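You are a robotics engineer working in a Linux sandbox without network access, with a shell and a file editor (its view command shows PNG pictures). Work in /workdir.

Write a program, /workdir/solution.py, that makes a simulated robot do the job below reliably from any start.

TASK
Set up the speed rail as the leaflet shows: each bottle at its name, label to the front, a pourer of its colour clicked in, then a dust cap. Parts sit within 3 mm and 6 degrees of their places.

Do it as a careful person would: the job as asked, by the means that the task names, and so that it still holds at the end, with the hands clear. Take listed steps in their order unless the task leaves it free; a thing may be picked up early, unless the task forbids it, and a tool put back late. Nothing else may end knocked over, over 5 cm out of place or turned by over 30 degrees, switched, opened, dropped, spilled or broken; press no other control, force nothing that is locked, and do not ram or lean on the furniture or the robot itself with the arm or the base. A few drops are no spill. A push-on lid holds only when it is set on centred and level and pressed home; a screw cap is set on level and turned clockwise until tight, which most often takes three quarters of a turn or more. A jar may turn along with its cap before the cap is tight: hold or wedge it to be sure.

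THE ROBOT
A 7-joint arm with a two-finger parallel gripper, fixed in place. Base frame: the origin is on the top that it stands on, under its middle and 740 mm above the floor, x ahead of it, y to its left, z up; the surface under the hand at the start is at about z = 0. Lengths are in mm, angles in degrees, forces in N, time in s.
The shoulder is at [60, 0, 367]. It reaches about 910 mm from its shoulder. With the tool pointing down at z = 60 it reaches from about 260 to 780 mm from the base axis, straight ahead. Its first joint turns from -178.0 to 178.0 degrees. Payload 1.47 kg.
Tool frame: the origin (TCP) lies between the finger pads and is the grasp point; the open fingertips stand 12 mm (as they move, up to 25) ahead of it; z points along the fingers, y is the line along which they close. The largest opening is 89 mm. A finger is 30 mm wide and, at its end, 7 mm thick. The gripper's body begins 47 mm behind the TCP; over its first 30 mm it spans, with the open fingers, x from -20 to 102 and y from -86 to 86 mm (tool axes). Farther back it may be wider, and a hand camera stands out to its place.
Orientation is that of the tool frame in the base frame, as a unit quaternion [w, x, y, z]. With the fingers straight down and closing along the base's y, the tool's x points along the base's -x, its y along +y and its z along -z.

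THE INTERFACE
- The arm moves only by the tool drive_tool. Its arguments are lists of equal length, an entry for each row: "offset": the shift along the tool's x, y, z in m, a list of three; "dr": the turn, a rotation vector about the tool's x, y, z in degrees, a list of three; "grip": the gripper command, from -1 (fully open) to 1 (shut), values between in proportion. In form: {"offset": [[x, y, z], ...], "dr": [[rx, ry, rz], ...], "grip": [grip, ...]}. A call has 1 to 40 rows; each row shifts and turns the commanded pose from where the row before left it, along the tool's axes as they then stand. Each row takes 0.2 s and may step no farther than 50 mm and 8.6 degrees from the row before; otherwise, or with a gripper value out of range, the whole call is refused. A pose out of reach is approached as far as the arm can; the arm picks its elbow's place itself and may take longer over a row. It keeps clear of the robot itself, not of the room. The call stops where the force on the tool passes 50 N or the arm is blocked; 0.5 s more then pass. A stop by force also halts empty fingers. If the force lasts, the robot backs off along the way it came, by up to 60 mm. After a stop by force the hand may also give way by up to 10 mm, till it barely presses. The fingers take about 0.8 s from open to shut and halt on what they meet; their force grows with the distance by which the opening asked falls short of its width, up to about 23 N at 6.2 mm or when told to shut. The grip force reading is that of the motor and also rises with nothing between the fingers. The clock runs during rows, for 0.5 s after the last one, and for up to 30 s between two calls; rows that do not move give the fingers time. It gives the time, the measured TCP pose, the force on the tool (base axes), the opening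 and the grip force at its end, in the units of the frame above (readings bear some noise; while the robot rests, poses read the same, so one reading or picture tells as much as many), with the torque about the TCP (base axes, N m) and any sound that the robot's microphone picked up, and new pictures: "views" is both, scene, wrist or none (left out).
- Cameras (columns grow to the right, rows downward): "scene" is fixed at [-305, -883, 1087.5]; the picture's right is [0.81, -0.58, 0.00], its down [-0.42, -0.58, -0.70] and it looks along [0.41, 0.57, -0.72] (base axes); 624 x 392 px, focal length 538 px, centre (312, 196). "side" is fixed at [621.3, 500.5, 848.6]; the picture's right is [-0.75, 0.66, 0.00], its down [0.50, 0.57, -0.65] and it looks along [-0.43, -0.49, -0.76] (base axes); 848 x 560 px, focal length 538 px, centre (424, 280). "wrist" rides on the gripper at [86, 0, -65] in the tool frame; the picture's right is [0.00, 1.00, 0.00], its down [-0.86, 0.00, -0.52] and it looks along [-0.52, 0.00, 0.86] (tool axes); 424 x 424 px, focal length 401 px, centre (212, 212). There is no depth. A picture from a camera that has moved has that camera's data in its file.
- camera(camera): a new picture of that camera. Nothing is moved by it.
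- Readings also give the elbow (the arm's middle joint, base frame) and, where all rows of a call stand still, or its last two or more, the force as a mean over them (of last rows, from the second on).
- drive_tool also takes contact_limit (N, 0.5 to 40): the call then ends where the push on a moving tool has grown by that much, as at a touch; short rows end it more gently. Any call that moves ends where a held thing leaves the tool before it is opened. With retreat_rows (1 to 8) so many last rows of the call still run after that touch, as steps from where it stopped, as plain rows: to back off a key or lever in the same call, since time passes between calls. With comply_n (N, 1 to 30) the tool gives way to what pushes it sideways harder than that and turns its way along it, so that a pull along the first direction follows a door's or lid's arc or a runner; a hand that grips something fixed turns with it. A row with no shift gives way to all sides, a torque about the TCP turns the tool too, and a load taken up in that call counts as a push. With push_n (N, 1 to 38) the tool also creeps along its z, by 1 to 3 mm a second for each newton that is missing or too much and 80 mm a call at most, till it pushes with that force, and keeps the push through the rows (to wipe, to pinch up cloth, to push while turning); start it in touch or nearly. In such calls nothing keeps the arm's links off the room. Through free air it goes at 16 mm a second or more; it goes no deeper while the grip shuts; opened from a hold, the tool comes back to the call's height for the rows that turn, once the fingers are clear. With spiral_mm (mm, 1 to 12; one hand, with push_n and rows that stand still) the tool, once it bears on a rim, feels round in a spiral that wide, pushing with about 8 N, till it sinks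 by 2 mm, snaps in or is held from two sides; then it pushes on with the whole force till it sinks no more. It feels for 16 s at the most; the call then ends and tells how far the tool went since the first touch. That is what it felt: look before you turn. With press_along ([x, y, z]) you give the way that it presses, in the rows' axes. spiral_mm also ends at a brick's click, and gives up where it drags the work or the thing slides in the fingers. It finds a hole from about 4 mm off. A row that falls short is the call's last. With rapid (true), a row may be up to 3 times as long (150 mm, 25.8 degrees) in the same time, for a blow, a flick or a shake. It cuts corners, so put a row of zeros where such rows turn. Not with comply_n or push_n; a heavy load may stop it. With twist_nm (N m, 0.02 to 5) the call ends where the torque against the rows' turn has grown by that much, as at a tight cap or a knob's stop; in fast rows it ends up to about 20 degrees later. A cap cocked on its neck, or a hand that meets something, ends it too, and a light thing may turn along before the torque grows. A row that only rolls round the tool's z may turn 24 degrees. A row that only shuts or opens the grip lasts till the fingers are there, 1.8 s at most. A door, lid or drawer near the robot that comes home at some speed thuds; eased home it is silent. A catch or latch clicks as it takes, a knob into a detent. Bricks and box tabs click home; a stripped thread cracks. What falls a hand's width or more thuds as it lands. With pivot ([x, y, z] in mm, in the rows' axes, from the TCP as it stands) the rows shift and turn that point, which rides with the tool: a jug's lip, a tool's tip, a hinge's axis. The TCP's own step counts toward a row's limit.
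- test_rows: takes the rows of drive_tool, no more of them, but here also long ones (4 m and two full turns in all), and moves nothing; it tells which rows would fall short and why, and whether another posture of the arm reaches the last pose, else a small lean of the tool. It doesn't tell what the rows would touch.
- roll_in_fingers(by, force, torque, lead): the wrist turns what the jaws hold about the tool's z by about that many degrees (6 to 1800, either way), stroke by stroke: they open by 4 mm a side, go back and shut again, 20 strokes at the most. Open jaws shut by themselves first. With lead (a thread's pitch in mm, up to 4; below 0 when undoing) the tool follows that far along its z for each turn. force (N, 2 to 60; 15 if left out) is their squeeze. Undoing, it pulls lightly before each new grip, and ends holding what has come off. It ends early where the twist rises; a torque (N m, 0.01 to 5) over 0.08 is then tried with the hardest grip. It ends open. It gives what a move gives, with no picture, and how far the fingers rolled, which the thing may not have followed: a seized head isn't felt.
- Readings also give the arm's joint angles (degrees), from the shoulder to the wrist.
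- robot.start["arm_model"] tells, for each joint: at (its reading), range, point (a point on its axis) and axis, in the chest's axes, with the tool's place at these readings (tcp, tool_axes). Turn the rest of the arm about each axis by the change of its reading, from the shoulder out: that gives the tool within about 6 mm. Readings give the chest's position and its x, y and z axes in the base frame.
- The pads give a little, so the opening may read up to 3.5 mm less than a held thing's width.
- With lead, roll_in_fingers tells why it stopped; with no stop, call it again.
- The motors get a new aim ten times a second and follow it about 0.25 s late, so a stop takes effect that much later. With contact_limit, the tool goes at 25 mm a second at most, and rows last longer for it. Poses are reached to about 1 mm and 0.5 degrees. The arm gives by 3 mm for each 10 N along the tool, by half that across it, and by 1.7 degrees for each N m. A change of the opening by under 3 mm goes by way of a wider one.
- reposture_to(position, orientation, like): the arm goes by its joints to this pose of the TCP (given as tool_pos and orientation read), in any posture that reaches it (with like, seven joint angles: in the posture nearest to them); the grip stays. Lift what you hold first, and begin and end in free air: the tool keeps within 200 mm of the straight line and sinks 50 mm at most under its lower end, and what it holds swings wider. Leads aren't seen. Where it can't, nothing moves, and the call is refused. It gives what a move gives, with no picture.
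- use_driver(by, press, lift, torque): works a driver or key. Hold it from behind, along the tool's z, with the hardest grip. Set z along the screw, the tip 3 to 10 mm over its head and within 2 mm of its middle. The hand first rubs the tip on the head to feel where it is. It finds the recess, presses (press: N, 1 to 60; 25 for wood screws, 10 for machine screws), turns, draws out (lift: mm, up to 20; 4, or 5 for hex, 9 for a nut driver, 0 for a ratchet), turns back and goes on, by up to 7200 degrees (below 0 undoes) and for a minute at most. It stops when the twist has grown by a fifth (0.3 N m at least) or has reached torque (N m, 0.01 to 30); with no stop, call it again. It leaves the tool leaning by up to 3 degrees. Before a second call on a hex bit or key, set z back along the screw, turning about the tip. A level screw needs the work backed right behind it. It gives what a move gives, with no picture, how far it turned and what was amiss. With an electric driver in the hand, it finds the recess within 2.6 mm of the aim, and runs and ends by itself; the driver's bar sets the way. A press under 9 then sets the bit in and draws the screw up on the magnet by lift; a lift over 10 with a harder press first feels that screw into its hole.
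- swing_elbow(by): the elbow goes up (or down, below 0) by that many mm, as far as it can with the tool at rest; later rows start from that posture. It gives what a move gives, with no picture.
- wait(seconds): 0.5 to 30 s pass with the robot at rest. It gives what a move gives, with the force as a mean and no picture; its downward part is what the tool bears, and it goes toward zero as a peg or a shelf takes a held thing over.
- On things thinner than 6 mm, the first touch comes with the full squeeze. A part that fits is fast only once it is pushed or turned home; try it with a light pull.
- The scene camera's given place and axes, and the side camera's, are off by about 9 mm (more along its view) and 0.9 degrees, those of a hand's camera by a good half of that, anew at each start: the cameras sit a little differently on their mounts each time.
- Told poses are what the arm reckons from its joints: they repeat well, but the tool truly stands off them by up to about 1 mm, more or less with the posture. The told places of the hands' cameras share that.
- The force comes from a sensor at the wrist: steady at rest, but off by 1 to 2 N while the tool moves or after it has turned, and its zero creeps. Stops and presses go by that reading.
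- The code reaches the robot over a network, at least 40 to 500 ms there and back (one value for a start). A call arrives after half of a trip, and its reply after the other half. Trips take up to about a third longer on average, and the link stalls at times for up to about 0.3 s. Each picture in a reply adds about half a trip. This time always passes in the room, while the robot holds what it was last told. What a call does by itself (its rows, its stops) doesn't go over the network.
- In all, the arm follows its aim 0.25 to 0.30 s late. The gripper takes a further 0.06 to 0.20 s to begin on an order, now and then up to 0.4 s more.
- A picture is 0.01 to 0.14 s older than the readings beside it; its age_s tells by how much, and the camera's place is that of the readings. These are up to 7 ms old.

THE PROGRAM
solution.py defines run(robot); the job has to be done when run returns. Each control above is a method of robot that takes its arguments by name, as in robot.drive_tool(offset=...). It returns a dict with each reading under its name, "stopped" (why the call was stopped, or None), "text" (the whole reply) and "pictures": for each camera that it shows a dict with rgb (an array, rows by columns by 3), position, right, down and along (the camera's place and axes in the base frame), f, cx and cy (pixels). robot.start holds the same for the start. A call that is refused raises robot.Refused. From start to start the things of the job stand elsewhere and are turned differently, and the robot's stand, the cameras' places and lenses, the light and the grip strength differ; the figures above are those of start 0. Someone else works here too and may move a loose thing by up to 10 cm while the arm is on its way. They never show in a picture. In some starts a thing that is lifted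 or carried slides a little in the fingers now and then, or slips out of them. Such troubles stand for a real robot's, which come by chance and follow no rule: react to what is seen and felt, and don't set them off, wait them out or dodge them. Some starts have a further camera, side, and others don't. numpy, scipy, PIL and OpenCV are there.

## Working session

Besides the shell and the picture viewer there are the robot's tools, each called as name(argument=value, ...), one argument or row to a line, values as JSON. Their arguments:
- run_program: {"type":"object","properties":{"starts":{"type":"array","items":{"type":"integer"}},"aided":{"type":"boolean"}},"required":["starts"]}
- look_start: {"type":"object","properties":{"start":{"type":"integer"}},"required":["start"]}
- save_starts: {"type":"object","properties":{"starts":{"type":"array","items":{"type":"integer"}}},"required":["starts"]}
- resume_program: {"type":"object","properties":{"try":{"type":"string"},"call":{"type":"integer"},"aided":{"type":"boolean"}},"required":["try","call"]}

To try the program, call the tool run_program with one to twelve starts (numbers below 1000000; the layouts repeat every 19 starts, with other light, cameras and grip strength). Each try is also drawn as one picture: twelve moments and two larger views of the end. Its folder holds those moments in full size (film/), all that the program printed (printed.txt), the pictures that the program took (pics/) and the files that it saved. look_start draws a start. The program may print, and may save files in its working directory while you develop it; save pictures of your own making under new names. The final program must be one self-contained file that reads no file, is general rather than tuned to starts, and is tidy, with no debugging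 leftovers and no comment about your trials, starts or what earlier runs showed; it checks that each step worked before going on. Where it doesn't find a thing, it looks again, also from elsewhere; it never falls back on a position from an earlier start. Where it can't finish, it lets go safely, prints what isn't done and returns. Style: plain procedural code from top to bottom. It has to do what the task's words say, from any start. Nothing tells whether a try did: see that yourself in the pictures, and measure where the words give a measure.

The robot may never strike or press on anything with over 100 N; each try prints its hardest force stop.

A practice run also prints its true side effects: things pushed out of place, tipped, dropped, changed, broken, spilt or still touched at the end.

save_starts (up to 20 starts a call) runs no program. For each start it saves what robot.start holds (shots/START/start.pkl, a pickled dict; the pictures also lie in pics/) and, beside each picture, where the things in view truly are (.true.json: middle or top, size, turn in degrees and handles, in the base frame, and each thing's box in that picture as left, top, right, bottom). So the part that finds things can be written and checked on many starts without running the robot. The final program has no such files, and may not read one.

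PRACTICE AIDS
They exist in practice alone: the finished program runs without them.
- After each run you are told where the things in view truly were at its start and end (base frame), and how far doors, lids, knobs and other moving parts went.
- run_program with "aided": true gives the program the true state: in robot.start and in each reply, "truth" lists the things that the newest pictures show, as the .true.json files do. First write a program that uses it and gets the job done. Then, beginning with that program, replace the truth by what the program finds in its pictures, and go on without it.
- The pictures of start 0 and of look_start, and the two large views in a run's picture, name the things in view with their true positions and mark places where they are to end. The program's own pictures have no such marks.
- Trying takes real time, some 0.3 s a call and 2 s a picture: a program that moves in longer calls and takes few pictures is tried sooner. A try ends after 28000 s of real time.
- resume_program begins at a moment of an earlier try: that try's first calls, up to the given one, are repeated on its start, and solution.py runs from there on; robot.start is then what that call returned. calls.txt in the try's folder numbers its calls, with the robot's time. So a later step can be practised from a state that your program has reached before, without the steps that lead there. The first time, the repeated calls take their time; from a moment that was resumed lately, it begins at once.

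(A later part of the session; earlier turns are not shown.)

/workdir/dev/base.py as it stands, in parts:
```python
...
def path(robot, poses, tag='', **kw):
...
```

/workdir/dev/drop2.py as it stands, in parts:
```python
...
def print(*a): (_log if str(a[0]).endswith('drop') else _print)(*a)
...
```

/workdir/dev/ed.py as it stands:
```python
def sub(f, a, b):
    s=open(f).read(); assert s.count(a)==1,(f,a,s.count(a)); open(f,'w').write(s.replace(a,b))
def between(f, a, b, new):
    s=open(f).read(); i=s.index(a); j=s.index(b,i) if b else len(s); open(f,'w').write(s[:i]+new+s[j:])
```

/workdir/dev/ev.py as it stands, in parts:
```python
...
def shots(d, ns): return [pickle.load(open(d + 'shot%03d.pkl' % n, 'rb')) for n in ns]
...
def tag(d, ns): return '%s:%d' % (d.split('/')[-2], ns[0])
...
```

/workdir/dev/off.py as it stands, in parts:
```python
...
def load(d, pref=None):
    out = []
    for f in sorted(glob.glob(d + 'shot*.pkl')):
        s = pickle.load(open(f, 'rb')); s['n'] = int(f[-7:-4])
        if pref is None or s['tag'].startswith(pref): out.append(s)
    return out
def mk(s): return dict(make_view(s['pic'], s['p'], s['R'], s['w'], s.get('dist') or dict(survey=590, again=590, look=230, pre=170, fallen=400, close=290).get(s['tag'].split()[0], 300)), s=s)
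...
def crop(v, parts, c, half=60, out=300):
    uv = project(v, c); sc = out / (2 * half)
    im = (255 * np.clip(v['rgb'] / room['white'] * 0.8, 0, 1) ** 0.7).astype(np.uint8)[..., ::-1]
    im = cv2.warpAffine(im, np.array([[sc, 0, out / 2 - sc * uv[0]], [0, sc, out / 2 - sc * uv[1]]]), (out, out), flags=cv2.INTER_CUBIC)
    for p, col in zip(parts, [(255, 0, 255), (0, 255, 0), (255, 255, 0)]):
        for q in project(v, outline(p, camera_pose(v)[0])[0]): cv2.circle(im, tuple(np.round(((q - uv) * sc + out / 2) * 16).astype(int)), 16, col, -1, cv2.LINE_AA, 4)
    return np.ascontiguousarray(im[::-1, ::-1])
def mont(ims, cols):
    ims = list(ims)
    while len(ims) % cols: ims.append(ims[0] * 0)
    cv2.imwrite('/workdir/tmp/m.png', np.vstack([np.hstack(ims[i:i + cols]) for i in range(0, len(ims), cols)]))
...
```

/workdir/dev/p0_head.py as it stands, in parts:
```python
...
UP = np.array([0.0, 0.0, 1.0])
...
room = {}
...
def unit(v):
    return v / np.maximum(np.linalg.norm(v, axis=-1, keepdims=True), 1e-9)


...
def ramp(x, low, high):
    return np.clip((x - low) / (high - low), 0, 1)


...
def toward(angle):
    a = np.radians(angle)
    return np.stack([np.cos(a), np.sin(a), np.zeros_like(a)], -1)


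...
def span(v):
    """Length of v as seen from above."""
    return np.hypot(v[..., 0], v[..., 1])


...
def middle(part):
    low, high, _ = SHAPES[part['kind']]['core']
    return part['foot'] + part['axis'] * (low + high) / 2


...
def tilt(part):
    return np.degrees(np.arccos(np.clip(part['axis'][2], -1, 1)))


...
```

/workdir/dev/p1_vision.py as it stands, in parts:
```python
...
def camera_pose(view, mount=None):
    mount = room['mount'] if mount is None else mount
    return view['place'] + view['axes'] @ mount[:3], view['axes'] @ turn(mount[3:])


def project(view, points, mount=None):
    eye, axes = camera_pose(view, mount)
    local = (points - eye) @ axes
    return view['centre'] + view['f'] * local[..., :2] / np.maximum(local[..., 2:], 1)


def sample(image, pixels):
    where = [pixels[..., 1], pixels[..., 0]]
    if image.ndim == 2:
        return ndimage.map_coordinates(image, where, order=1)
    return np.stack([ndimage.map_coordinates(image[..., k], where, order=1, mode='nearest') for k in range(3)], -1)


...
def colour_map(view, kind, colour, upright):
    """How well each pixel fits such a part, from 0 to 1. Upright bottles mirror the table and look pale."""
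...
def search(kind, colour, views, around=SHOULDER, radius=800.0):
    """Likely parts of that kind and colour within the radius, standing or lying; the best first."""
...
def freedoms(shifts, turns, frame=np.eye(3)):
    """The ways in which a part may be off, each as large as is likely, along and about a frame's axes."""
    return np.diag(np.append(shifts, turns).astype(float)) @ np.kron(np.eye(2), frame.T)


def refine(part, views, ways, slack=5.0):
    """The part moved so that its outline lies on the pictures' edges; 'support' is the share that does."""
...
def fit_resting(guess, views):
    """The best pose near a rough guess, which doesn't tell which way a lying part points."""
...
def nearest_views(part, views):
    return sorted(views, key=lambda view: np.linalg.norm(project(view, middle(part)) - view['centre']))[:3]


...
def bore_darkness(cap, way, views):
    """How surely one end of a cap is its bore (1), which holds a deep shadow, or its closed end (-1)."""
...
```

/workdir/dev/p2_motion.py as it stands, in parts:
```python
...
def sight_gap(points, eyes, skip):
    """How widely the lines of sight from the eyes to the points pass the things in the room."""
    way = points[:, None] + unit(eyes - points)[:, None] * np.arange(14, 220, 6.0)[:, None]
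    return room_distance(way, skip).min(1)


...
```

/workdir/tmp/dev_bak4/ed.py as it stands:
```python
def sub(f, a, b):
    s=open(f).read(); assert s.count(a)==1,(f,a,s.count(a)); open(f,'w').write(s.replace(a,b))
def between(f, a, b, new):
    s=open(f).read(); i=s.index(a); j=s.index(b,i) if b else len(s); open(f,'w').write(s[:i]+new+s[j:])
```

```bash
cd /workdir && cat dev/off.py dev/ev.py dev/shots.py; grep -c camera runs/027_start108/calls.txt; ls runs/027_start108/pics/*.png | wc -l; grep camera runs/027_start108/calls.txt | awk '{print $1}' > /tmp/a; ls runs/027_start108/pics/*wrist.png | tail -n +2 > /tmp/b; paste /tmp/a /tmp/b | awk '$1>725 && $1<870'
```

```text
import numpy as np, pickle, glob, cv2, sys, time, os
exec(''.join(open(f).read() for f in sorted(glob.glob('/workdir/dev/p[0-9]_*.py'))))
RUNS = sorted(glob.glob('/workdir/runs/00[89]_*/')); DROPS = sorted(glob.glob('/workdir/runs/010_*/'))
np.set_printoptions(suppress=True, linewidth=200, precision=2)
def load(d, pref=None):
    out = []
    for f in sorted(glob.glob(d + 'shot*.pkl')):
        s = pickle.load(open(f, 'rb')); s['n'] = int(f[-7:-4])
        if pref is None or s['tag'].startswith(pref): out.append(s)
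    return out
def mk(s): return dict(make_view(s['pic'], s['p'], s['R'], s['w'], s.get('dist') or dict(survey=590, again=590, look=230, pre=170, fallen=400, close=290).get(s['tag'].split()[0], 300)), s=s)
def tr(s, name): return [x for x in s['truth'] if name in x['name']]
def setup(d): room.update(pickle.load(open('/workdir/tmp/R.pkl', 'rb'))[d])
def crop(v, parts, c, half=60, out=300):
    uv = project(v, c); sc = out / (2 * half)
    im = (255 * np.clip(v['rgb'] / room['white'] * 0.8, 0, 1) ** 0.7).astype(np.uint8)[..., ::-1]
    im = cv2.warpAffine(im, np.array([[sc, 0, out / 2 - sc * uv[0]], [0, sc, out / 2 - sc * uv[1]]]), (out, out), flags=cv2.INTER_CUBIC)
    for p, col in zip(parts, [(255, 0, 255), (0, 255, 0), (255, 255, 0)]):
        for q in project(v, outline(p, camera_pose(v)[0])[0]): cv2.circle(im, tuple(np.round(((q - uv) * sc + out / 2) * 16).astype(int)), 16, col, -1, cv2.LINE_AA, 4)
    return np.ascontiguousarray(im[::-1, ::-1])
def mont(ims, cols):
    ims = list(ims)
    while len(ims) % cols: ims.append(ims[0] * 0)
    cv2.imwrite('/workdir/tmp/m.png', np.vstack([np.hstack(ims[i:i + cols]) for i in range(0, len(ims), cols)]))
def name(kind, col): return 'cap' if kind == 'cap' else col + ' pourer' if kind == 'pourer' else SYRUPS[COLOURS.index(col)] + ' syrup'
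H = dict(bottle=156, pourer=66, cap=41)
def tpart(t, kind, col): return dict(kind=kind, colour=col, foot=np.array(t['centre']) - UP * H[kind] / 2, axis=UP)
import os; os.environ['OMP_NUM_THREADS'] = os.environ['OPENBLAS_NUM_THREADS'] = '1'
from off import *
import off, inspect, multiprocessing as mp
cv2.setNumThreads(1)
close, surv = pickle.load(open('/workdir/tmp/set.pkl', 'rb'))
def shots(d, ns): return [pickle.load(open(d + 'shot%03d.pkl' % n, 'rb')) for n in ns]
def centre_of(p): return p['foot'] + p['axis'] * H[p['kind']] / 2
def one_close(c):
    d, ns, g, t = c; S = shots(d, ns); room.update(trays=[]); room.update(S[0]['room']); V = [mk(s) for s in S]
    known = [p for p in room['loose'] if (p['kind'], p['colour']) == (g['kind'], g['colour']) and span(middle(p) - middle(g)) > 0.1]
    f = find(search(g['kind'], g['colour'], V, middle(g), 30 if tilt(g) < 30 else 130) + [g], V, 1, known)
    return min(f, key=lambda p: span(middle(p) - middle(g)), default=None), f
def one_survey(a):
    (d, ns, T, k), sorts = a; S = shots(d, ns); room.update(trays=[]); room.update(shots(d, [k])[0]['room']); V = [mk(s) for s in S]
    if ns[0] < 9: room['seated'] = {}
    return {s: find(search(*s, V), V, sum(t[:2] == s for t in T), []) for s in sorts if any(t[:2] == s and (t[3] > 20 or ns[0] < 9 or s[0] == 'cap') for t in T)}
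def tag(d, ns): return '%s:%d' % (d.split('/')[-2], ns[0])
if __name__ == '__main__':
    kinds = sys.argv[2:]; ims = []
    if sys.argv[1] == 'close':
        C = [c for c in close if c[2]['kind'] in kinds]
        R = mp.Pool(2).map(one_close, C); st = {}
        for (d, ns, g, t), (p, f) in zip(C, R):
            e = np.linalg.norm(centre_of(p) - t[2]) if p and t else 0
            if p: st.setdefault((g['kind'], tilt(p) > 30), []).append([merit(p), p['score'], p['support'], e])
            if p is None or e > 3.5 or p['support'] < 0.6:
                print(tag(d, ns), g['colour'], g['kind'], 'truth', t and (t[2], t[3]), p and 't%.0f %.2f/%.2f e%.1f' % (tilt(p), p['score'], p['support'], e))
                S = shots(d, ns); room.update(S[0]['room']); ims += [crop(mk(s), [p] if p else [], middle(g), 110 if g['kind'] == 'bottle' else 70, 200) for s in S]
        for k, a in sorted(st.items()): a = np.array(a); print(k, len(a), 'min', a.min(0), 'p5', np.percentile(a, 5, axis=0), 'med', np.median(a, 0))
        if ims: mont(ims, 8)
    else:
        sorts = [(k, c) for k in kinds for c in (['black'] if k == 'cap' else COLOURS)]
        C = [c for c in surv if any(t[0] in kinds and (t[3] > 20 or c[1][0] < 9) for t in c[2])]
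        R = mp.Pool(2).map(one_survey, [(c, sorts) for c in C]); pickle.dump((C, R), open('/workdir/tmp/sv.pkl', 'wb'))
        n = dict(stand=0, lying=0, miss_stand=0, miss_lying=0, false=0)
        for (d, ns, T, k), r in zip(C, R):
            for s, f in r.items():
                TT = [t for t in T if t[:2] == s]
                for t in TT:
                    w = 'lying' if t[3] > 20 else 'stand'; n[w] += 1
                    if not any(span(centre_of(p) - t[2]) < (15 if s[0] == 'cap' else 50) for p in f[:len(TT) + (s[0] == 'cap') * 9]): n['miss_' + w] += 1; print('MISS', tag(d, ns), s[1], t[2], t[3])
                for p in f[:9 if s[0] == 'cap' else 1]:
                    if not any(span(centre_of(p) - t[2]) < 50 for t in TT): n['false'] += 1; print('FALSE', tag(d, ns), s[1], np.round(middle(p)), 't%.0f %.2f/%.2f' % (tilt(p), p['score'], p['support']))
        print(len(C), n)
import sys, glob, pickle, numpy as np, cv2
# usage: shots.py rundir cols scale [numbers...]
d, cols, sc = sys.argv[1], int(sys.argv[2]), float(sys.argv[3])
d = sorted(glob.glob('runs/*/'))[-1] if d == 'last' else glob.glob('runs/%s*/' % d)[0]
fs = [d + 'shot%03d.pkl' % int(n) for n in sys.argv[4:]] or sorted(glob.glob(d + 'shot*.pkl'))
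ims = []
for f in fs:
    s = pickle.load(open(f, 'rb')); c = s['pic']; im = c['rgb'][..., ::-1]
    if im.shape[0] != 424:
        v = s['p'] - c['position']; z = v @ c['along']; u0 = int(c['cx'] + c['f'] * (v @ c['right']) / z); v0 = int(c['cy'] + c['f'] * (v @ c['down']) / z)
        im = cv2.resize(cv2.getRectSubPix(np.ascontiguousarray(im), (160, 160), (u0, v0)), (424, 424), interpolation=cv2.INTER_CUBIC)
    else:
        im = np.clip(im * (215 / np.percentile(im, 97)), 0, 255).astype(np.uint8)[::-1, ::-1]
    im = cv2.resize(np.ascontiguousarray(im), None, fx=sc, fy=sc, interpolation=cv2.INTER_CUBIC if sc > 1 else cv2.INTER_AREA)
    cv2.putText(im, f[-7:-4] + ' ' + s['tag'], (3, 14), 0, 0.5, (0, 255, 255), 1); ims.append(im)
while len(ims) % cols: ims.append(np.zeros_like(ims[0]))
cv2.imwrite('tmp/m.png', np.vstack([np.hstack(ims[r:r + cols]) for r in range(0, len(ims), cols)]))
191
194
730	runs/027_start108/pics/785_wrist.png
734	runs/027_start108/pics/789_wrist.png
739	runs/027_start108/pics/794_wrist.png
742	runs/027_start108/pics/797_wrist.png
744	runs/027_start108/pics/799_wrist.png
750	runs/027_start108/pics/806_wrist.png
760	runs/027_start108/pics/816_wrist.png
768	runs/027_start108/pics/824_wrist.png
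776	runs/027_start108/pics/833_wrist.png
797	runs/027_start108/pics/854_wrist.png
799	runs/027_start108/pics/856_wrist.png
801	runs/027_start108/pics/858_wrist.png
803	runs/027_start108/pics/860_wrist.png
805	runs/027_start108/pics/862_wrist.png
807	runs/027_start108/pics/865_wrist.png
809	runs/027_start108/pics/868_wrist.png
811	runs/027_start108/pics/870_wrist.png
814	runs/027_start108/pics/873_wrist.png
818	runs/027_start108/pics/877_wrist.png
821	runs/027_start108/pics/880_wrist.png
826	runs/027_start108/pics/885_wrist.png
837	runs/027_start108/pics/896_wrist.png
840	runs/027_start108/pics/899_wrist.png
843	runs/027_start108/pics/902_wrist.png
848	runs/027_start108/pics/908_wrist.png
859	runs/027_start108/pics/919_wrist.png
865	runs/027_start108/pics/925_wrist.png
```

```bash
cd /workdir && python - <<'EOF'
import cv2, numpy as np
ims=[]
for n in (794,797,799,806,816,824,833,873,877,880,885,896,899,902,908,919):
    im=cv2.imread('runs/027_start108/pics/%d_wrist.png'%n).astype(float)
    im=(255*np.clip(im/np.percentile(im,97)*0.85,0,1)**0.7).astype(np.uint8)[::-1,::-1]
    im=cv2.resize(np.ascontiguousarray(im[92:332,92:332]),(330,330),interpolation=cv2.INTER_CUBIC)
    cv2.putText(im,str(n),(3,14),0,0.5,(0,255,255),1); ims.append(im)
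cv2.imwrite('tmp/m.png',np.vstack([np.hstack(ims[i:i+4]) for i in range(0,16,4)]))
EOF
```

```text
(no output)
```

View /workdir/tmp/m.png

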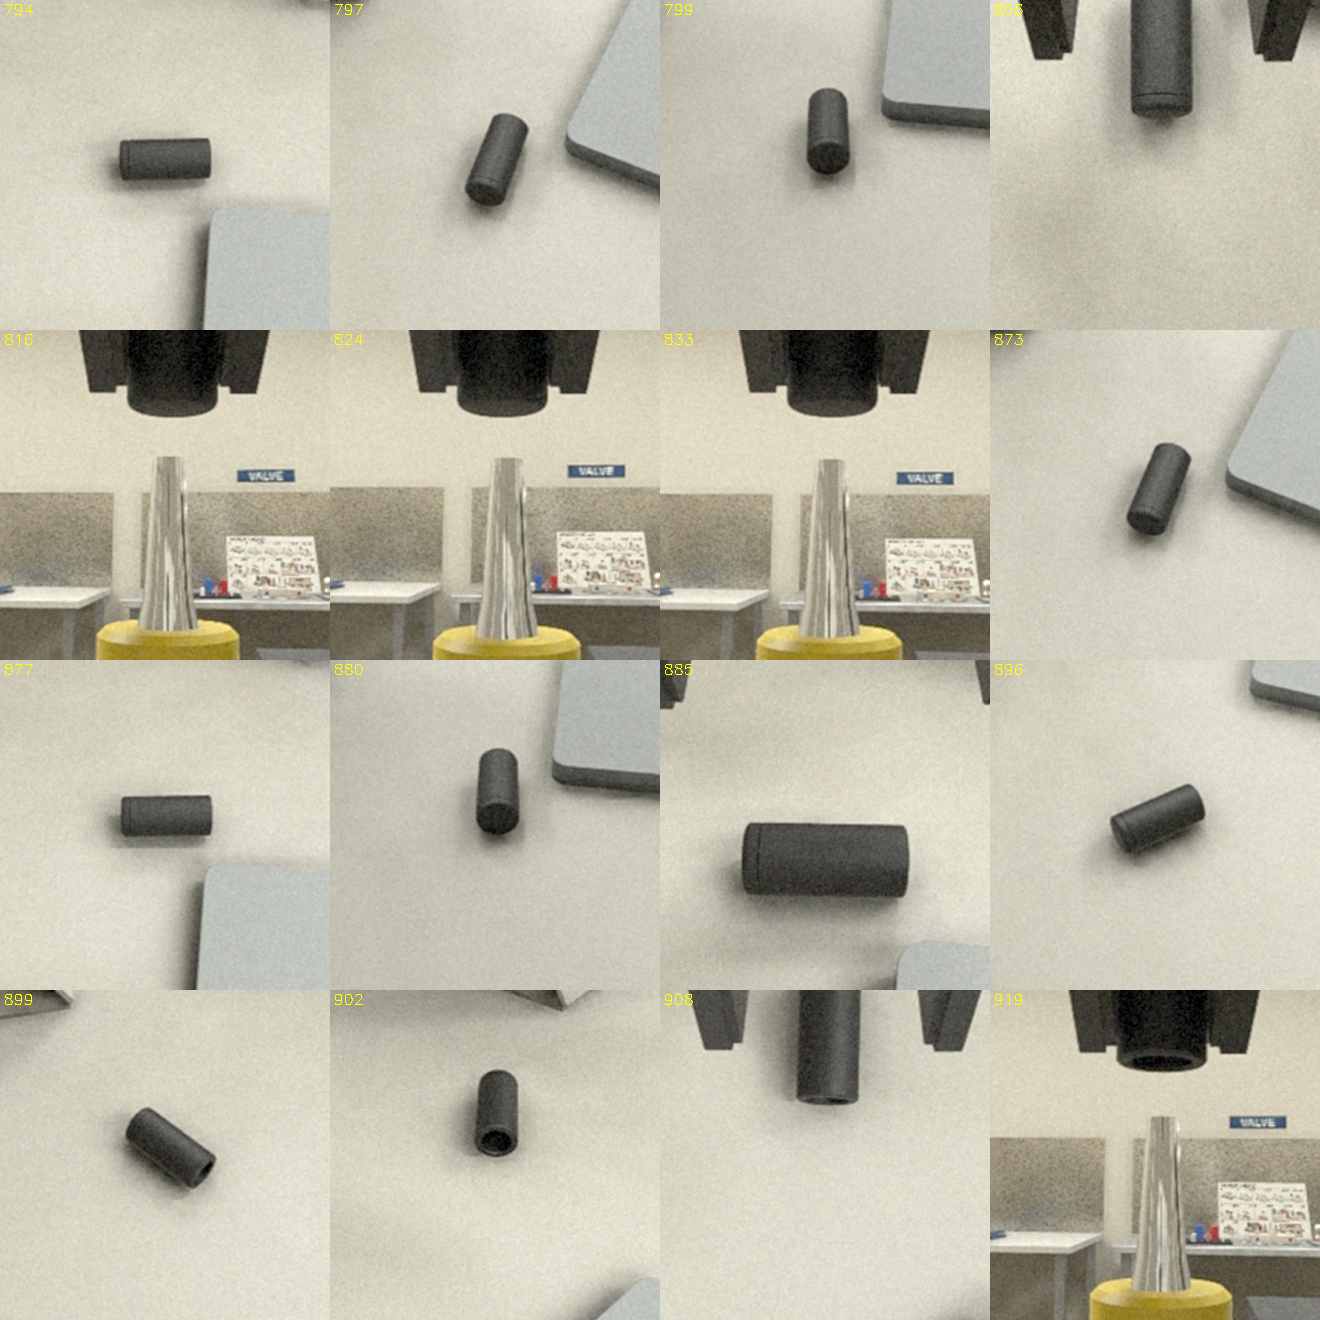

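```bash
cd /workdir/dev && cat mkset.py; python - <<'EOF'
import pickle
s=pickle.load(open('/workdir/runs/026_start63/shot272.pkl','rb'))
for t in s['truth']:
    if 'cap' in t['name']: print(t)
EOF
grep -l bore_darkness t*.py
```

```text
from off import *
close, surv = [], []
def things(S):
    out = []
    for s in S:
        for t in s['truth'] or []:
            for kind, col in [('cap', 'black')] + [(k, c) for k in ('bottle', 'pourer') for c in COLOURS]:
                if name(kind, col) in t['name'] and 'tray' not in t['name'] and 'centre' in t and -5 < t['centre'][2] < 135:
                    c = np.array(t['centre'], float)
                    if not any(o[:2] == (kind, col) and np.linalg.norm(o[2] - c) < 10 for o in out): out.append((kind, col, c, t.get('tilt', 0)))
    return out
for d in sorted(glob.glob('/workdir/runs/0*_*/')):
    if d.split('/')[-2][:3] < '013' or not os.path.exists(d + 'log.txt'): continue
    sh = load(d); keys = set()
    if not sh or not sh[0]['truth']: continue
    for i, (a, b) in enumerate(zip(sh, sh[1:])):
        if a['tag'] == b['tag'] == 'look_at' and a['n'] > 13 and sh[i - 1]['tag'] != 'look_at':
            room.update(a['room']); vs = [mk(a), mk(b)]
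            for g in a['room']['loose']:
                if all(np.abs(project(v, middle(g), np.zeros(6)) - 212).max() < 8 for v in vs):
                    T = [t for t in things([a, b]) if t[:2] == (g['kind'], g['colour']) and span(t[2] - middle(g)) < 45]
                    t = min(T, key=lambda t: span(t[2] - middle(g)), default=None)
                    close.append((d, (a['n'], b['n']), g, t))
    i = 0
    while i + 8 <= len(sh):
        if all(s['tag'] == 'survey' for s in sh[i:i + 8]):
            T = things(sh[i:i + 8]); key = (round(sh[i]['p'][2], -1), tuple(sorted(tuple(np.round(t[2] / 5)) for t in T if t[3] > 20)))
            if key not in keys: surv.append((d, tuple(s['n'] for s in sh[i:i + 8]), T, min(sh[-1]['n'], max(sh[i]['n'], 15))))
            keys.add(key); i += 8
        else: i += 1
pickle.dump((close, surv), open('/workdir/tmp/set.pkl', 'wb'))
import collections
print(len(close), len(surv), collections.Counter((c[2]['kind'], c[3] and c[3][3] > 20) for c in close))
{'name': 'dust cap', 'centre': [459.0, 335.0, 9.0], 'size': [19.0, 19.0, 41.0], 'yaw': 40.0, 'tilt': 89, 'foot_top_z': [-4.0, 23.0]}
{'name': 'dust cap', 'centre': [80.0, 596.0, 9.0], 'size': [19.0, 19.0, 41.0], 'yaw': -37.0, 'tilt': 90, 'foot_top_z': [-3.0, 22.0]}
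{'name': 'dust cap', 'centre': [247.0, 32.0, 195.0], 'size': [19.0, 19.0, 41.0], 'yaw': -137.0, 'tilt': 0, 'foot_top_z': [174.0, 215.0]}
{'name': 'dust cap', 'centre': [265.0, -37.0, 195.0], 'size': [19.0, 19.0, 41.0], 'yaw': 1.0, 'tilt': 0, 'foot_top_z': [174.0, 215.0]}
{'name': 'dust cap', 'centre': [235.0, -286.0, 9.0], 'size': [19.0, 19.0, 41.0], 'yaw': -62.0, 'tilt': 89, 'foot_top_z': [-3.0, 22.0]}
{'name': 'dust cap', 'centre': [232.0, 105.0, 195.0], 'size': [19.0, 19.0, 41.0], 'yaw': -131.0, 'tilt': 0, 'foot_top_z': [174.0, 215.0]}
t20.py
t42.py
t56.py
t7.py
```

```bash
cd /workdir/dev && cat > t60.py <<'EOF'
from ev import *
import re
cases = []
for d in sorted(glob.glob('/workdir/runs/0*_*/')):
    if d.split('/')[-2][:3] < '013' or not os.path.exists(d + 'log.txt'): continue
    for line in open(d + 'log.txt'):
        m = re.search(r'locate .*-> \[black cap \[(.*?)\] t(\d+) b(-?\d+) .*\[v(\d+), v(\d+)\]', line)
        if m:
            foot = np.array(eval(m[1])); t, b = np.radians(float(m[2])), float(m[3])
            cap = dict(kind='cap', colour='black', foot=foot, axis=toward(b) * np.sin(t) + UP * np.cos(t))
            ns = [int(m[4]), int(m[5])]
            while os.path.exists(d + 'shot%03d.pkl' % (ns[-1] + 1)) and len(ns) < 5:
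                s = shots(d, [ns[-1] + 1])[0]
                room.update(s['room'])
                if s['tag'] != 'look_at' or np.abs(project(mk(s), middle(cap)) - 212).max() > 70: break
                ns.append(ns[-1] + 1)
            cases.append((d, ns, cap))
pickle.dump(cases, open('/workdir/tmp/ends.pkl', 'wb'))
print(len(cases), sum(tilt(c[2]) > 30 for c in cases), sum(len(c[1]) for c in cases if tilt(c[2]) > 30))
EOF
python t60.py; cat > t61.py <<'EOF'
from ev import *
cases = pickle.load(open('/workdir/tmp/ends.pkl', 'rb')); out = []
for i, (d, ns, cap) in enumerate(cases):
    S = shots(d, ns); room.update(trays=[]); room.update(S[0]['room']); V = [mk(s) for s in S]
    room['loose'] = [p for p in room['loose'] if span(middle(p) - middle(cap)) > 20]
    for n, v in zip(ns, V):
        for way in (1, -1):
            end = middle(cap) + way * 20.5 * cap['axis']; eye = camera_pose(v)[0]; sight = unit(eye - end); c = way * sight @ cap['axis']
            if c < 0.25 or sight_gap(end[None], eye, [cap])[0] <= 0: continue
            c2 = refine(cap, [v], freedoms([1.5, 1.5, 1.5], [0, 0, 0]), 3); end = middle(c2) + way * 20.5 * cap['axis']
            side = unit(np.cross(sight, cap['axis'])); top = np.cross(cap['axis'], side)
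            g = np.linspace(-12, 12, 49); pts = end + g[None, :, None] * side - g[:, None, None] * top
            im = (sample(v['rgb'], project(v, pts)) / room['white']).mean(2)
            old = bore_darkness(cap, way, [v]) / max(ramp(c, 0.25, 0.6), 1e-6)
            out.append(dict(i=i, tag=tag(d, [n]), way=way, c=c, im=im, old=old, stand=tilt(cap) < 30, dist=np.linalg.norm(eye - end)))
pickle.dump(out, open('/workdir/tmp/faces.pkl', 'wb')); print(len(out), sum(not o['stand'] for o in out))
EOF
python t61.py
```

```text
343 117 370
672 216
```

```bash
cd /workdir/dev && cat > t62.py <<'EOF'
from ev import *
F = [f for f in pickle.load(open('/workdir/tmp/faces.pkl', 'rb')) if not f['stand'] and f['c'] > 0.45]
ims = []
for k, f in enumerate(F):
    im = cv2.resize((255 * np.clip(f['im'] / 0.3, 0, 1) ** 0.6).astype(np.uint8), (90, 90), interpolation=cv2.INTER_CUBIC); im = cv2.cvtColor(im, cv2.COLOR_GRAY2BGR)
    cv2.putText(im, '%d' % k, (1, 10), 0, 0.35, (0, 0, 255), 1); cv2.putText(im, '%.1f %.1f' % (f['old'], f['c']), (1, 88), 0, 0.35, (255, 0, 0), 1); ims.append(im)
print(len(F)); mont(ims, 15)
EOF
python t62.py
```

```text
130
```

View /workdir/tmp/m.png

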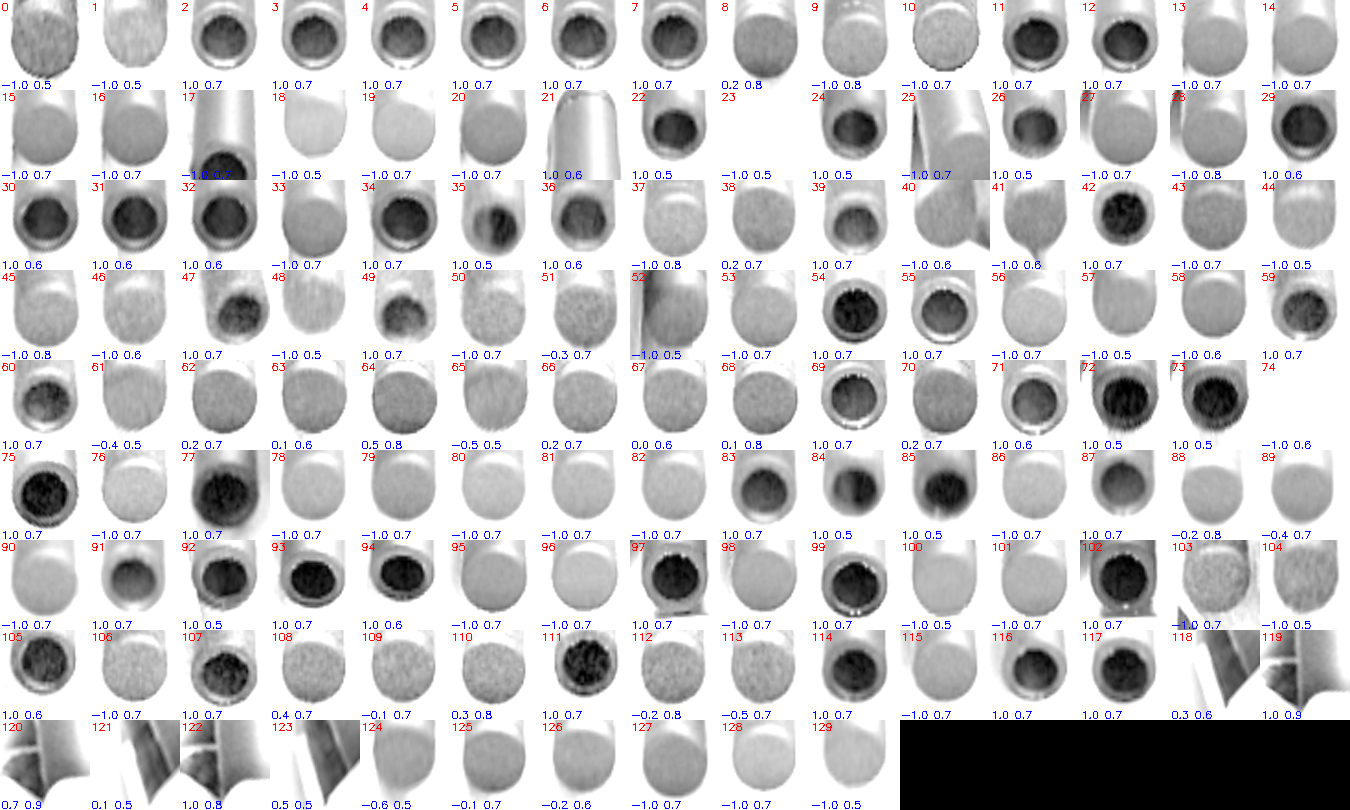

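```bash
cd /workdir/dev && cat > t63.py <<'EOF'
from ev import *
cases = pickle.load(open('/workdir/tmp/ends.pkl', 'rb')); out = []
circle = toward(np.arange(0, 360, 20.0))[:, :2]
for i, (d, ns, cap) in enumerate(cases):
    S = shots(d, ns); room.update(trays=[]); room.update(S[0]['room']); V = [mk(s) for s in S]
    room['loose'] = [p for p in room['loose'] if span(middle(p) - middle(cap)) > 20]
    for n, v in zip(ns, V):
        for way in (1, -1):
            end = middle(cap) + way * 20.5 * cap['axis']; eye = camera_pose(v)[0]; sight = unit(eye - end); c = way * sight @ cap['axis']
            if c < 0.25 or sight_gap(end[None], eye, [cap])[0] <= 0: continue
            side = unit(np.cross(sight, cap['axis'])); top = np.cross(cap['axis'], side)
            L = lambda spots: sample(v['rgb'], project(v, spots)).mean(1)
            disc = np.concatenate([r * circle for r in (1.5, 3, 4.5, 6)])
            face = L(end + disc @ [side, top]); flank = L(middle(cap) + 8 * top + disc @ [side, 2 * cap['axis']]); ring = L(end + 7.7 * circle @ [side, top])
            out.append([i, n, way, c, tilt(cap) < 30, np.percentile(face, 10) / (np.percentile(flank, 10) + .1), np.percentile(face, 20) / (np.median(ring) + .1), np.percentile(face, 20) / (np.percentile(ring, 30) + .1)])
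a = np.array(out); np.save('/workdir/tmp/ends.npy', a)
im = np.full((620, 1240, 3), 255, np.uint8)
for j, col in enumerate((6, 7)):
    for g in np.arange(0, 1.21, 0.2): cv2.line(im, (620 * j + int(g * 500), 0), (620 * j + int(g * 500), 600), (200,) * 3); cv2.line(im, (620 * j, int(g * 500)), (620 * j + 600, int(g * 500)), (200,) * 3)
    for r in a: cv2.circle(im, (620 * j + int(min(r[5], 1.2) * 500), int(min(r[col], 1.2) * 500)), 3, (0, 160, 0) if r[4] else (0, 0, 255) if r[3] > 0.45 else (255, 0, 0), -1)
cv2.imwrite('/workdir/tmp/m.png', im)
EOF
python t63.py
```

```text
(no output)
```

View /workdir/tmp/m.png

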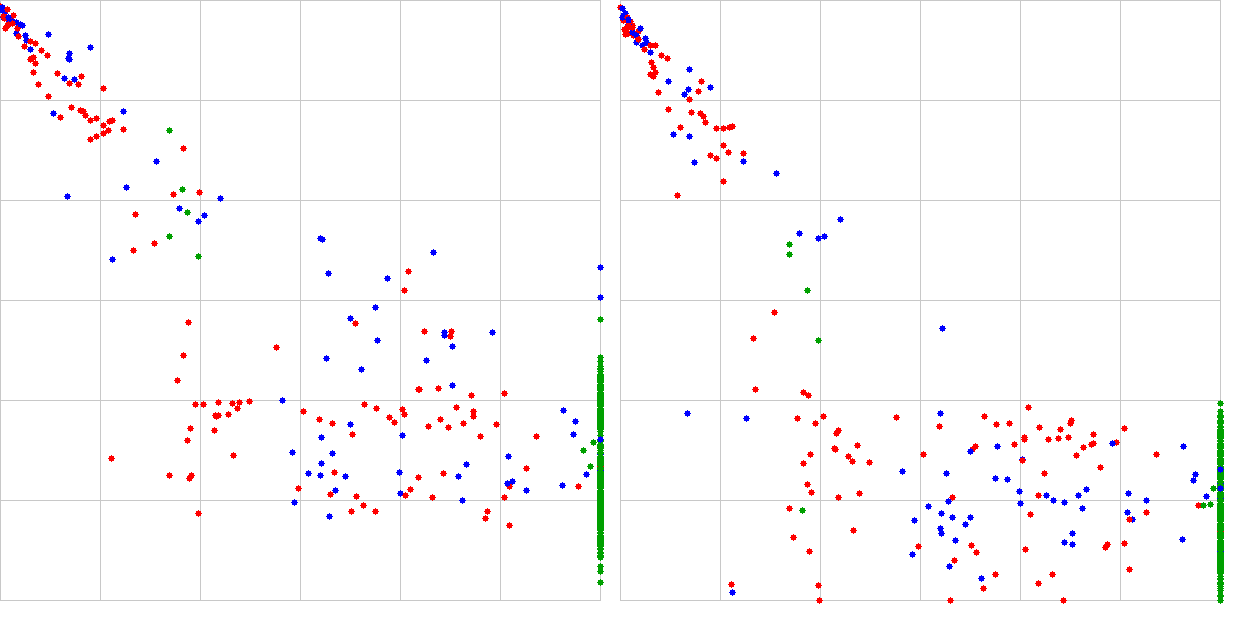

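```bash
cd /workdir/dev && cat > /tmp/e2.py <<'EOF'
from ed import *
between('p1_vision.py', 'def bore_darkness', 'def looks_black', '''def bore_darkness(cap, way, views):
    """How surely one end of a cap is its bore (1), which is much darker than its rim, or its closed end (-1)."""
    end, votes = middle(cap) + way * 20.5 * cap['axis'], 0.0
    circles = np.multiply.outer([1.5, 3, 4.5, 6, 7.7], toward(np.arange(0, 360, 20.0))[:, :2])
    for view in views:
        eye = camera_pose(view)[0]
        sight = unit(eye - end)
        if sight_gap(end[None], eye, [cap])[0] > 0:
            side = unit(np.cross(sight, cap['axis']))
            light = sample(view['rgb'], project(view, end + circles @ [side, np.cross(cap['axis'], side)])).mean(2)
            share = np.percentile(light[:-1], 20) / (np.percentile(light[-1], 30) + 0.1)
            votes += (2 * ramp(share, 0.75, 0.4) - 1) * ramp(way * sight @ cap['axis'], 0.25, 0.6)
    return np.clip(votes, -1, 1)


''')
EOF
PYTHONPATH=. python /tmp/e2.py; cd ..; python - <<'EOF'
import pickle
for r,n in (('67',265),('67',357)):
    s=pickle.load(open('/workdir/runs/026_start%s/shot%03d.pkl'%(r,n),'rb'))
    print([t for t in s['truth'] if t.get('centre',[0,0,999])[2]<60])
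EOF
sed -n '456,470p' runs/026_start67/log.txt | cut -c1-250; grep -n "can't" -B8 runs/026_start65/log.txt | cut -c1-250 | tail -24; grep -n "nowhere" -B12 runs/026_start66/log.txt | cut -c1-250 | head -30; python dev/shots.py 026_start67 3 1 265 266 267 357 358 359
```

```text
[{'name': 'speed rail', 'centre': [236.0, 45.0, 21.0], 'size': [444.0, 84.0, 42.0], 'yaw': -93.0, 'tilt': 0, 'foot_top_z': [0.0, 42.0]}, {'name': 'dust cap', 'centre': [43.0, -495.0, 9.0], 'size': [19.0, 19.0, 41.0], 'yaw': 88.0, 'tilt': 89, 'foot_top_z': [-3.0, 22.0]}, {'name': 'dust cap', 'centre': [271.0, 271.0, 14.0], 'size': [19.0, 19.0, 41.0], 'yaw': 162.0, 'tilt': 105, 'foot_top_z': [-4.0, 32.0]}, {'name': 'dust cap', 'centre': [387.0, -70.0, 9.0], 'size': [19.0, 19.0, 41.0], 'yaw': -32.0, 'tilt': 89, 'foot_top_z': [-3.0, 22.0]}, {'name': 'dust cap', 'centre': [466.0, 46.0, 9.0], 'size': [19.0, 19.0, 41.0], 'yaw': -170.0, 'tilt': 89, 'foot_top_z': [0.0, 19.0]}]
[{'name': 'speed rail', 'centre': [236.0, 45.0, 21.0], 'size': [444.0, 84.0, 42.0], 'yaw': -93.0, 'tilt': 0, 'foot_top_z': [0.0, 42.0]}, {'name': 'dust cap', 'centre': [271.0, 271.0, 14.0], 'size': [19.0, 19.0, 41.0], 'yaw': 162.0, 'tilt': 105, 'foot_top_z': [-4.0, 32.0]}, {'name': 'dust cap', 'centre': [409.0, 387.0, 9.0], 'size': [19.0, 19.0, 41.0], 'yaw': 51.0, 'tilt': 90, 'foot_top_z': [-4.0, 23.0]}]
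 2576 c1469 > survey [, 0]
 2597 c1482   CROSS False [[-40.7, -41.4, -0.9, 130.7, -0.6, 62.9, 0.4], [186.5, -347.7, 520.0], h-70/l-28, [-40.7, -41.4, -0.9, 130.7, -0.6, 62.9, 0.4]]
 2601 c1486 parts [black cap [424.7, 373.4, 8.7] t89 b141 s0.95/0.86, black cap [271.9, 283.3, 6.5] t16 b-67 s0.86/0.73]
 2621 c1492 locate [, cap, 1] -> [black cap [273.1, 278.0, -0.1] t28 b-30 s0.84/0.57, [v357, v358]]
 2631 c1499 plan_transfer [black cap [273.1, 278.0, -0.1] t28 b-30 s0.84/0.57, 1] -> None
 2631 c1499 > shove [, black cap [273.1, 278.0, -0.1] t28 b-30 s0.84/0.57]
 2631 c1499 plan_shove [black cap [273.1, 278.0, -0.1] t28 b-30 s0.84/0.57] -> [[241.1, 290.7, 31.8], h165/l20, [157.8, -26.6, 0.0]]
 2643 c1504   ! [278.9, 291.5, 35.5] off 123.1 [56, 31, 6, 131, -42, 44, -69] [-0.1, 0.9, 1.3] w 0.0 stopped in row 2: the force on the tool changed by as much as was aske  
 2665 c1519 locate [, cap, 1] -> [black cap [270.1, 307.9, 9.3] t88 b8 s0.93/0.98, [v364, v365]]
 2672 c1524 plan_transfer [black cap [270.1, 307.9, 9.3] t88 b8 s0.93/0.98, 1] -> [[[293.8, 311.0, 32.4], h-172/l-27], 18.5, -3.3]
 2684 c1531   refine pick_up [v368] black cap [270.3, 308.0, 9.3] t88 b8 s0.87/1.00 moved [0.2, 0.1, 0.0]
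 2698 c1539   ! [305.7, 234.9, 206.3] off 0.3 [48, 0, 2, 136, -12, 62, -23] [-0.6, -0.3, 1.5] w 27.6  thud, thud 
 2698 c1539 INJECT cap [305.7, 234.9, 206.3]
 2698 c1539 orange cap: drop
 2700 c1541 > survey [, 0]
397- 1954 c1244 > survey [, 0]
398- 1967 c1258   CROSS False [[-40.9, -41.4, -0.7, 130.8, -0.9, 62.6, 0.7], [186.5, -347.7, 520.0], h-70/l-28, [-40.9, -41.4, -0.7, 130.8, -0.9, 62.6, 0.7]]
399- 1970 c1262 parts [black cap [264.4, -343.8, 20.8] t90 b129 s0.88/0.96, black cap [-65.2, 478.4, 9.2] t90 b41 s0.91/0.90, black cap [270.7, 165.3, 51.4] t88 b170 s0.64/0.73, black cap [-46.5, 498.8, 27.2] t87 b40 s0.48/0.78]
400- 1982 c1267 locate [, cap, 2] -> [black cap [271.7, 165.3, 51.4] t88 b171 s0.68/0.77, [v288, v289]]
401- 1987 c1270 plan_transfer [black cap [271.7, 165.3, 51.4] t88 b171 s0.68/0.77, 2] -> None
402- 1987 c1270 plan_rearranging [black cap [271.7, 165.3, 51.4] t88 b171 s0.68/0.77] -> None
403- 1987 c1270 > shove [, black cap [271.7, 165.3, 51.4] t88 b171 s0.68/0.77]
404- 1987 c1270 plan_shove [black cap [271.7, 165.3, 51.4] t88 b171 s0.68/0.77] -> None
405: 1987 c1270 PRINT berry cap: the hand can't get at it
--
457- 2292 c1477 let_go [] -> black cap [246.8, 278.9, 174.8] t0 b-180 s0.28/1.00
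458- 2292 c1478 is_seen [, black cap [246.5, 278.0, 174.0] t0 b0 s0.28/1.00, 0] -> True
459- 2292 c1478 > fit_part [, cap, 2]
460- 2300 c1484 locate [, cap, 2] -> [black cap [271.3, 165.1, 50.8] t88 b170 s0.71/0.81, [v342, v343]]
461- 2304 c1487 plan_transfer [black cap [271.3, 165.1, 50.8] t88 b170 s0.71/0.81, 2] -> None
462- 2304 c1487 plan_rearranging [black cap [271.3, 165.1, 50.8] t88 b170 s0.71/0.81] -> None
463- 2304 c1487 > shove [, black cap [271.3, 165.1, 50.8] t88 b170 s0.71/0.81]
464- 2304 c1487 plan_shove [black cap [271.3, 165.1, 50.8] t88 b170 s0.71/0.81] -> None
465: 2304 c1487 PRINT berry cap: the hand can't get at it
432- 2190 c1321 is_seen [, black cap [256.5, -181.8, 174.0] t0 b0 s0.00/0.96, 5] -> True
433- 2190 c1321 > fit_part [, cap, 0]
434- 2205 c1330 > survey [, 0]
435- 2224 c1343   CROSS False [[-40.8, -41.4, -0.7, 130.9, -0.9, 62.6, 0.8], [186.5, -347.7, 520.0], h-70/l-28, [-40.8, -41.4, -0.7, 130.9, -0.9, 62.6, 0.8]]
436- 2228 c1347 parts [black cap [282.2, 699.3, 21.2] t90 b-179 s0.56/0.74]
437- 2246 c1354 > survey [, 1]
438- 2269 c1371 parts [black cap [619.7, 159.8, 16.4] t2 b160 s0.73/0.62]
439- 2283 c1375 > survey [, 2]
440- 2300 c1388   CROSS False [[-53.0, -36.5, -0.9, 142.7, -1.2, 31.9, 0.9], [121.2, -435.7, 480.0], h-82/l-42, [-53.0, -36.5, -0.9, 142.7, -1.2, 31.9, 0.9]]
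441- 2305 c1392 parts [black cap [96.8, 702.5, 11.9] t0 b0 s0.62/0.68]
442- 2305 c1392   CROSS False [[-110.0, -36.6, 0.0, 142.6, 0.3, 32.1, -0.4], [86.0, 719.7, 196.0], h122/l-10, [-110.0, -36.6, 0.0, 142.6, 0.3, 32.1, -0.4]]
443- 2345 c1410 locate [, cap, 0] -> [None, []]
444: 2345 c1410 PRINT cola cap: it is nowhere to be seen
445- 2345 c1410 > fit_part [, cap, 0]
446- 2345 c1410 > survey [, 0]
447- 2361 c1423   CROSS False [[-40.9, -41.5, -0.8, 130.9, -0.7, 62.6, 0.4], [186.5, -347.7, 520.0], h-70/l-28, [-40.9, -41.5, -0.8, 130.9, -0.7, 62.6, 0.4]]
448- 2365 c1427 parts [black cap [287.0, 704.6, 10.2] t90 b-180 s0.62/0.78]
449- 2393 c1438 > survey [, 1]
450- 2418 c1455 parts []
451- 2418 c1455 > survey [, 2]
452- 2440 c1471 parts [black cap [97.6, 698.1, 2.7] t68 b91 s0.72/0.74]
453- 2457 c1478 locate [, cap, 0] -> [None, []]
454: 2457 c1478 PRINT cola cap: it is nowhere to be seen
```

View /workdir/tmp/m.png

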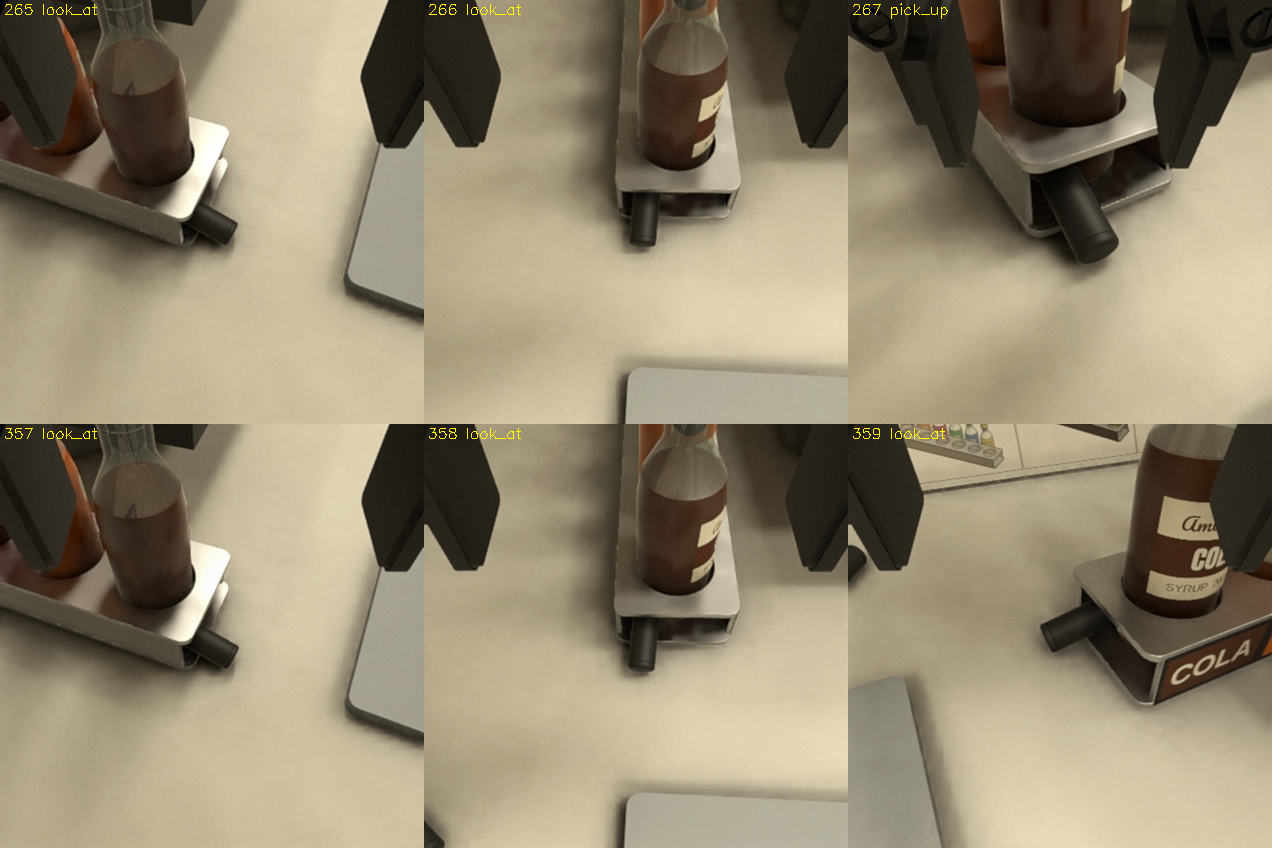

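```bash
cd /workdir/dev && cat > t64.py <<'EOF'
from ev import *
d = '/workdir/runs/026_start66/'; sh = load(d); c = np.array([319., -167, 9]); ims = []
S = [s for s in sh if s['tag'] == 'survey'][-24:]
print([t for s in S[-1:] for t in s['truth'] if 'rail' in t['name']])
for k in range(3):
    room.update(trays=[]); room.update(S[8 * k + 7]['room']); V = [mk(s) for s in S[8 * k:8 * k + 8]]
    g = search('cap', 'black', V); near = [x for x in g if span(middle(x) - c) < 25]
    print(len(g), g[-1]['score'], [(np.round(middle(x)).tolist(), round(tilt(x)), round(float(x['score']), 2)) for x in near])
    ps = [fit_resting(x, nearest_views(x, V)) for x in near]
    print('   ', [(np.round(middle(x)).tolist(), round(tilt(x)), round(float(x['score']), 2), round(float(x['support']), 2)) for x in ps])
    for v in nearest_views(dict(kind='cap', foot=c - 20 * UP, axis=UP), V):
        print('     eye', camera_pose(v)[0], project(v, c))
        ims.append(crop(v, sorted(ps, key=merit)[-1:], c, 55, 220))
        m = colour_map(v, 'cap', 'black', False)
        ims.append(crop(dict(v, rgb=np.dstack([m / 5] * 3) * room['white']), [], c, 55, 220))
mont(ims, 6)
EOF
python t64.py
```

```text
[{'name': 'speed rail', 'centre': [266.0, -3.0, 21.0], 'size': [444.0, 84.0, 42.0], 'yaw': -93.0, 'tilt': 0, 'foot_top_z': [0.0, 42.0]}]
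40 0.6293733 [([305.0, -180.0, 21.0], 90, 0.79), ([311.0, -171.0, 10.0], 90, 0.73), ([308.0, -152.0, 21.0], 90, 0.73), ([308.0, -189.0, 32.0], 0, 0.72), ([308.0, -156.0, 22.0], 0, 0.72), ([308.0, -149.0, 10.0], 90, 0.67), ([308.0, -159.0, 32.0], 0, 0.67), ([308.0, -186.0, 22.0], 0, 0.67)]
    [([303.0, -182.0, 22.0], 90, 0.76, 0.47), ([312.0, -168.0, 10.0], 89, 0.73, 0.5), ([305.0, -151.0, 21.0], 91, 0.66, 0.46), ([309.0, -194.0, 34.0], 0, 0.55, 0.56), ([308.0, -155.0, 21.0], 0, 0.74, 0.49), ([306.0, -149.0, 11.0], 90, 0.69, 0.46), ([307.0, -156.0, 32.0], 0, 0.61, 0.43), ([307.0, -190.0, 22.0], 0, 0.68, 0.51)]
     eye [ 364.3  -281.87  609.69] [171.67 261.1 ]
     eye [ 461.3  -106.4   610.74] [270.24 268.76]
     eye [ 195.94 -391.29  609.3 ] [ 81.79 298.47]
40 0.4938109 [([311.0, -174.0, 21.0], 90, 0.65), ([311.0, -159.0, 10.0], 90, 0.6), ([315.0, -180.0, 10.0], 90, 0.55), ([315.0, -183.0, 22.0], 0, 0.55), ([315.0, -186.0, 32.0], 0, 0.54), ([311.0, -149.0, 21.0], 90, 0.51)]
    [([313.0, -174.0, 21.0], 89, 0.59, 0.46), ([316.0, -160.0, 10.0], 90, 0.45, 0.35), ([315.0, -179.0, 11.0], 91, 0.61, 0.38), ([318.0, -179.0, 23.0], 0, 0.53, 0.5), ([317.0, -186.0, 35.0], 0, 0.57, 0.43), ([308.0, -146.0, 22.0], 91, 0.53, 0.33)]
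     eye [ 504.79 -328.99  518.67] [193.17 226.11]
     eye [606.41 -82.47 518.99] [294.34 243.45]
     eye [ 296.64 -499.03  518.93] [ 95.9 255.6]
40 0.6155556 [([305.0, -183.0, 21.0], 90, 0.76), ([305.0, -165.0, 10.0], 90, 0.69), ([308.0, -162.0, 21.0], 90, 0.68), ([318.0, -180.0, 32.0], 0, 0.62), ([318.0, -177.0, 22.0], 0, 0.62)]
    [([304.0, -181.0, 22.0], 90, 0.65, 0.46), ([306.0, -166.0, 11.0], 90, 0.73, 0.61), ([308.0, -166.0, 21.0], 90, 0.69, 0.59), ([320.0, -179.0, 30.0], 0, 0.59, 0.57), ([319.0, -178.0, 22.0], 0, 0.6, 0.59)]
     eye [ 472.53 -207.58  578.59] [232.23 404.4 ]
     eye [ 327.1  -376.74  577.61] [121.31 423.88]
     eye [521.37  11.33 578.08] [340.29 449.37]
```

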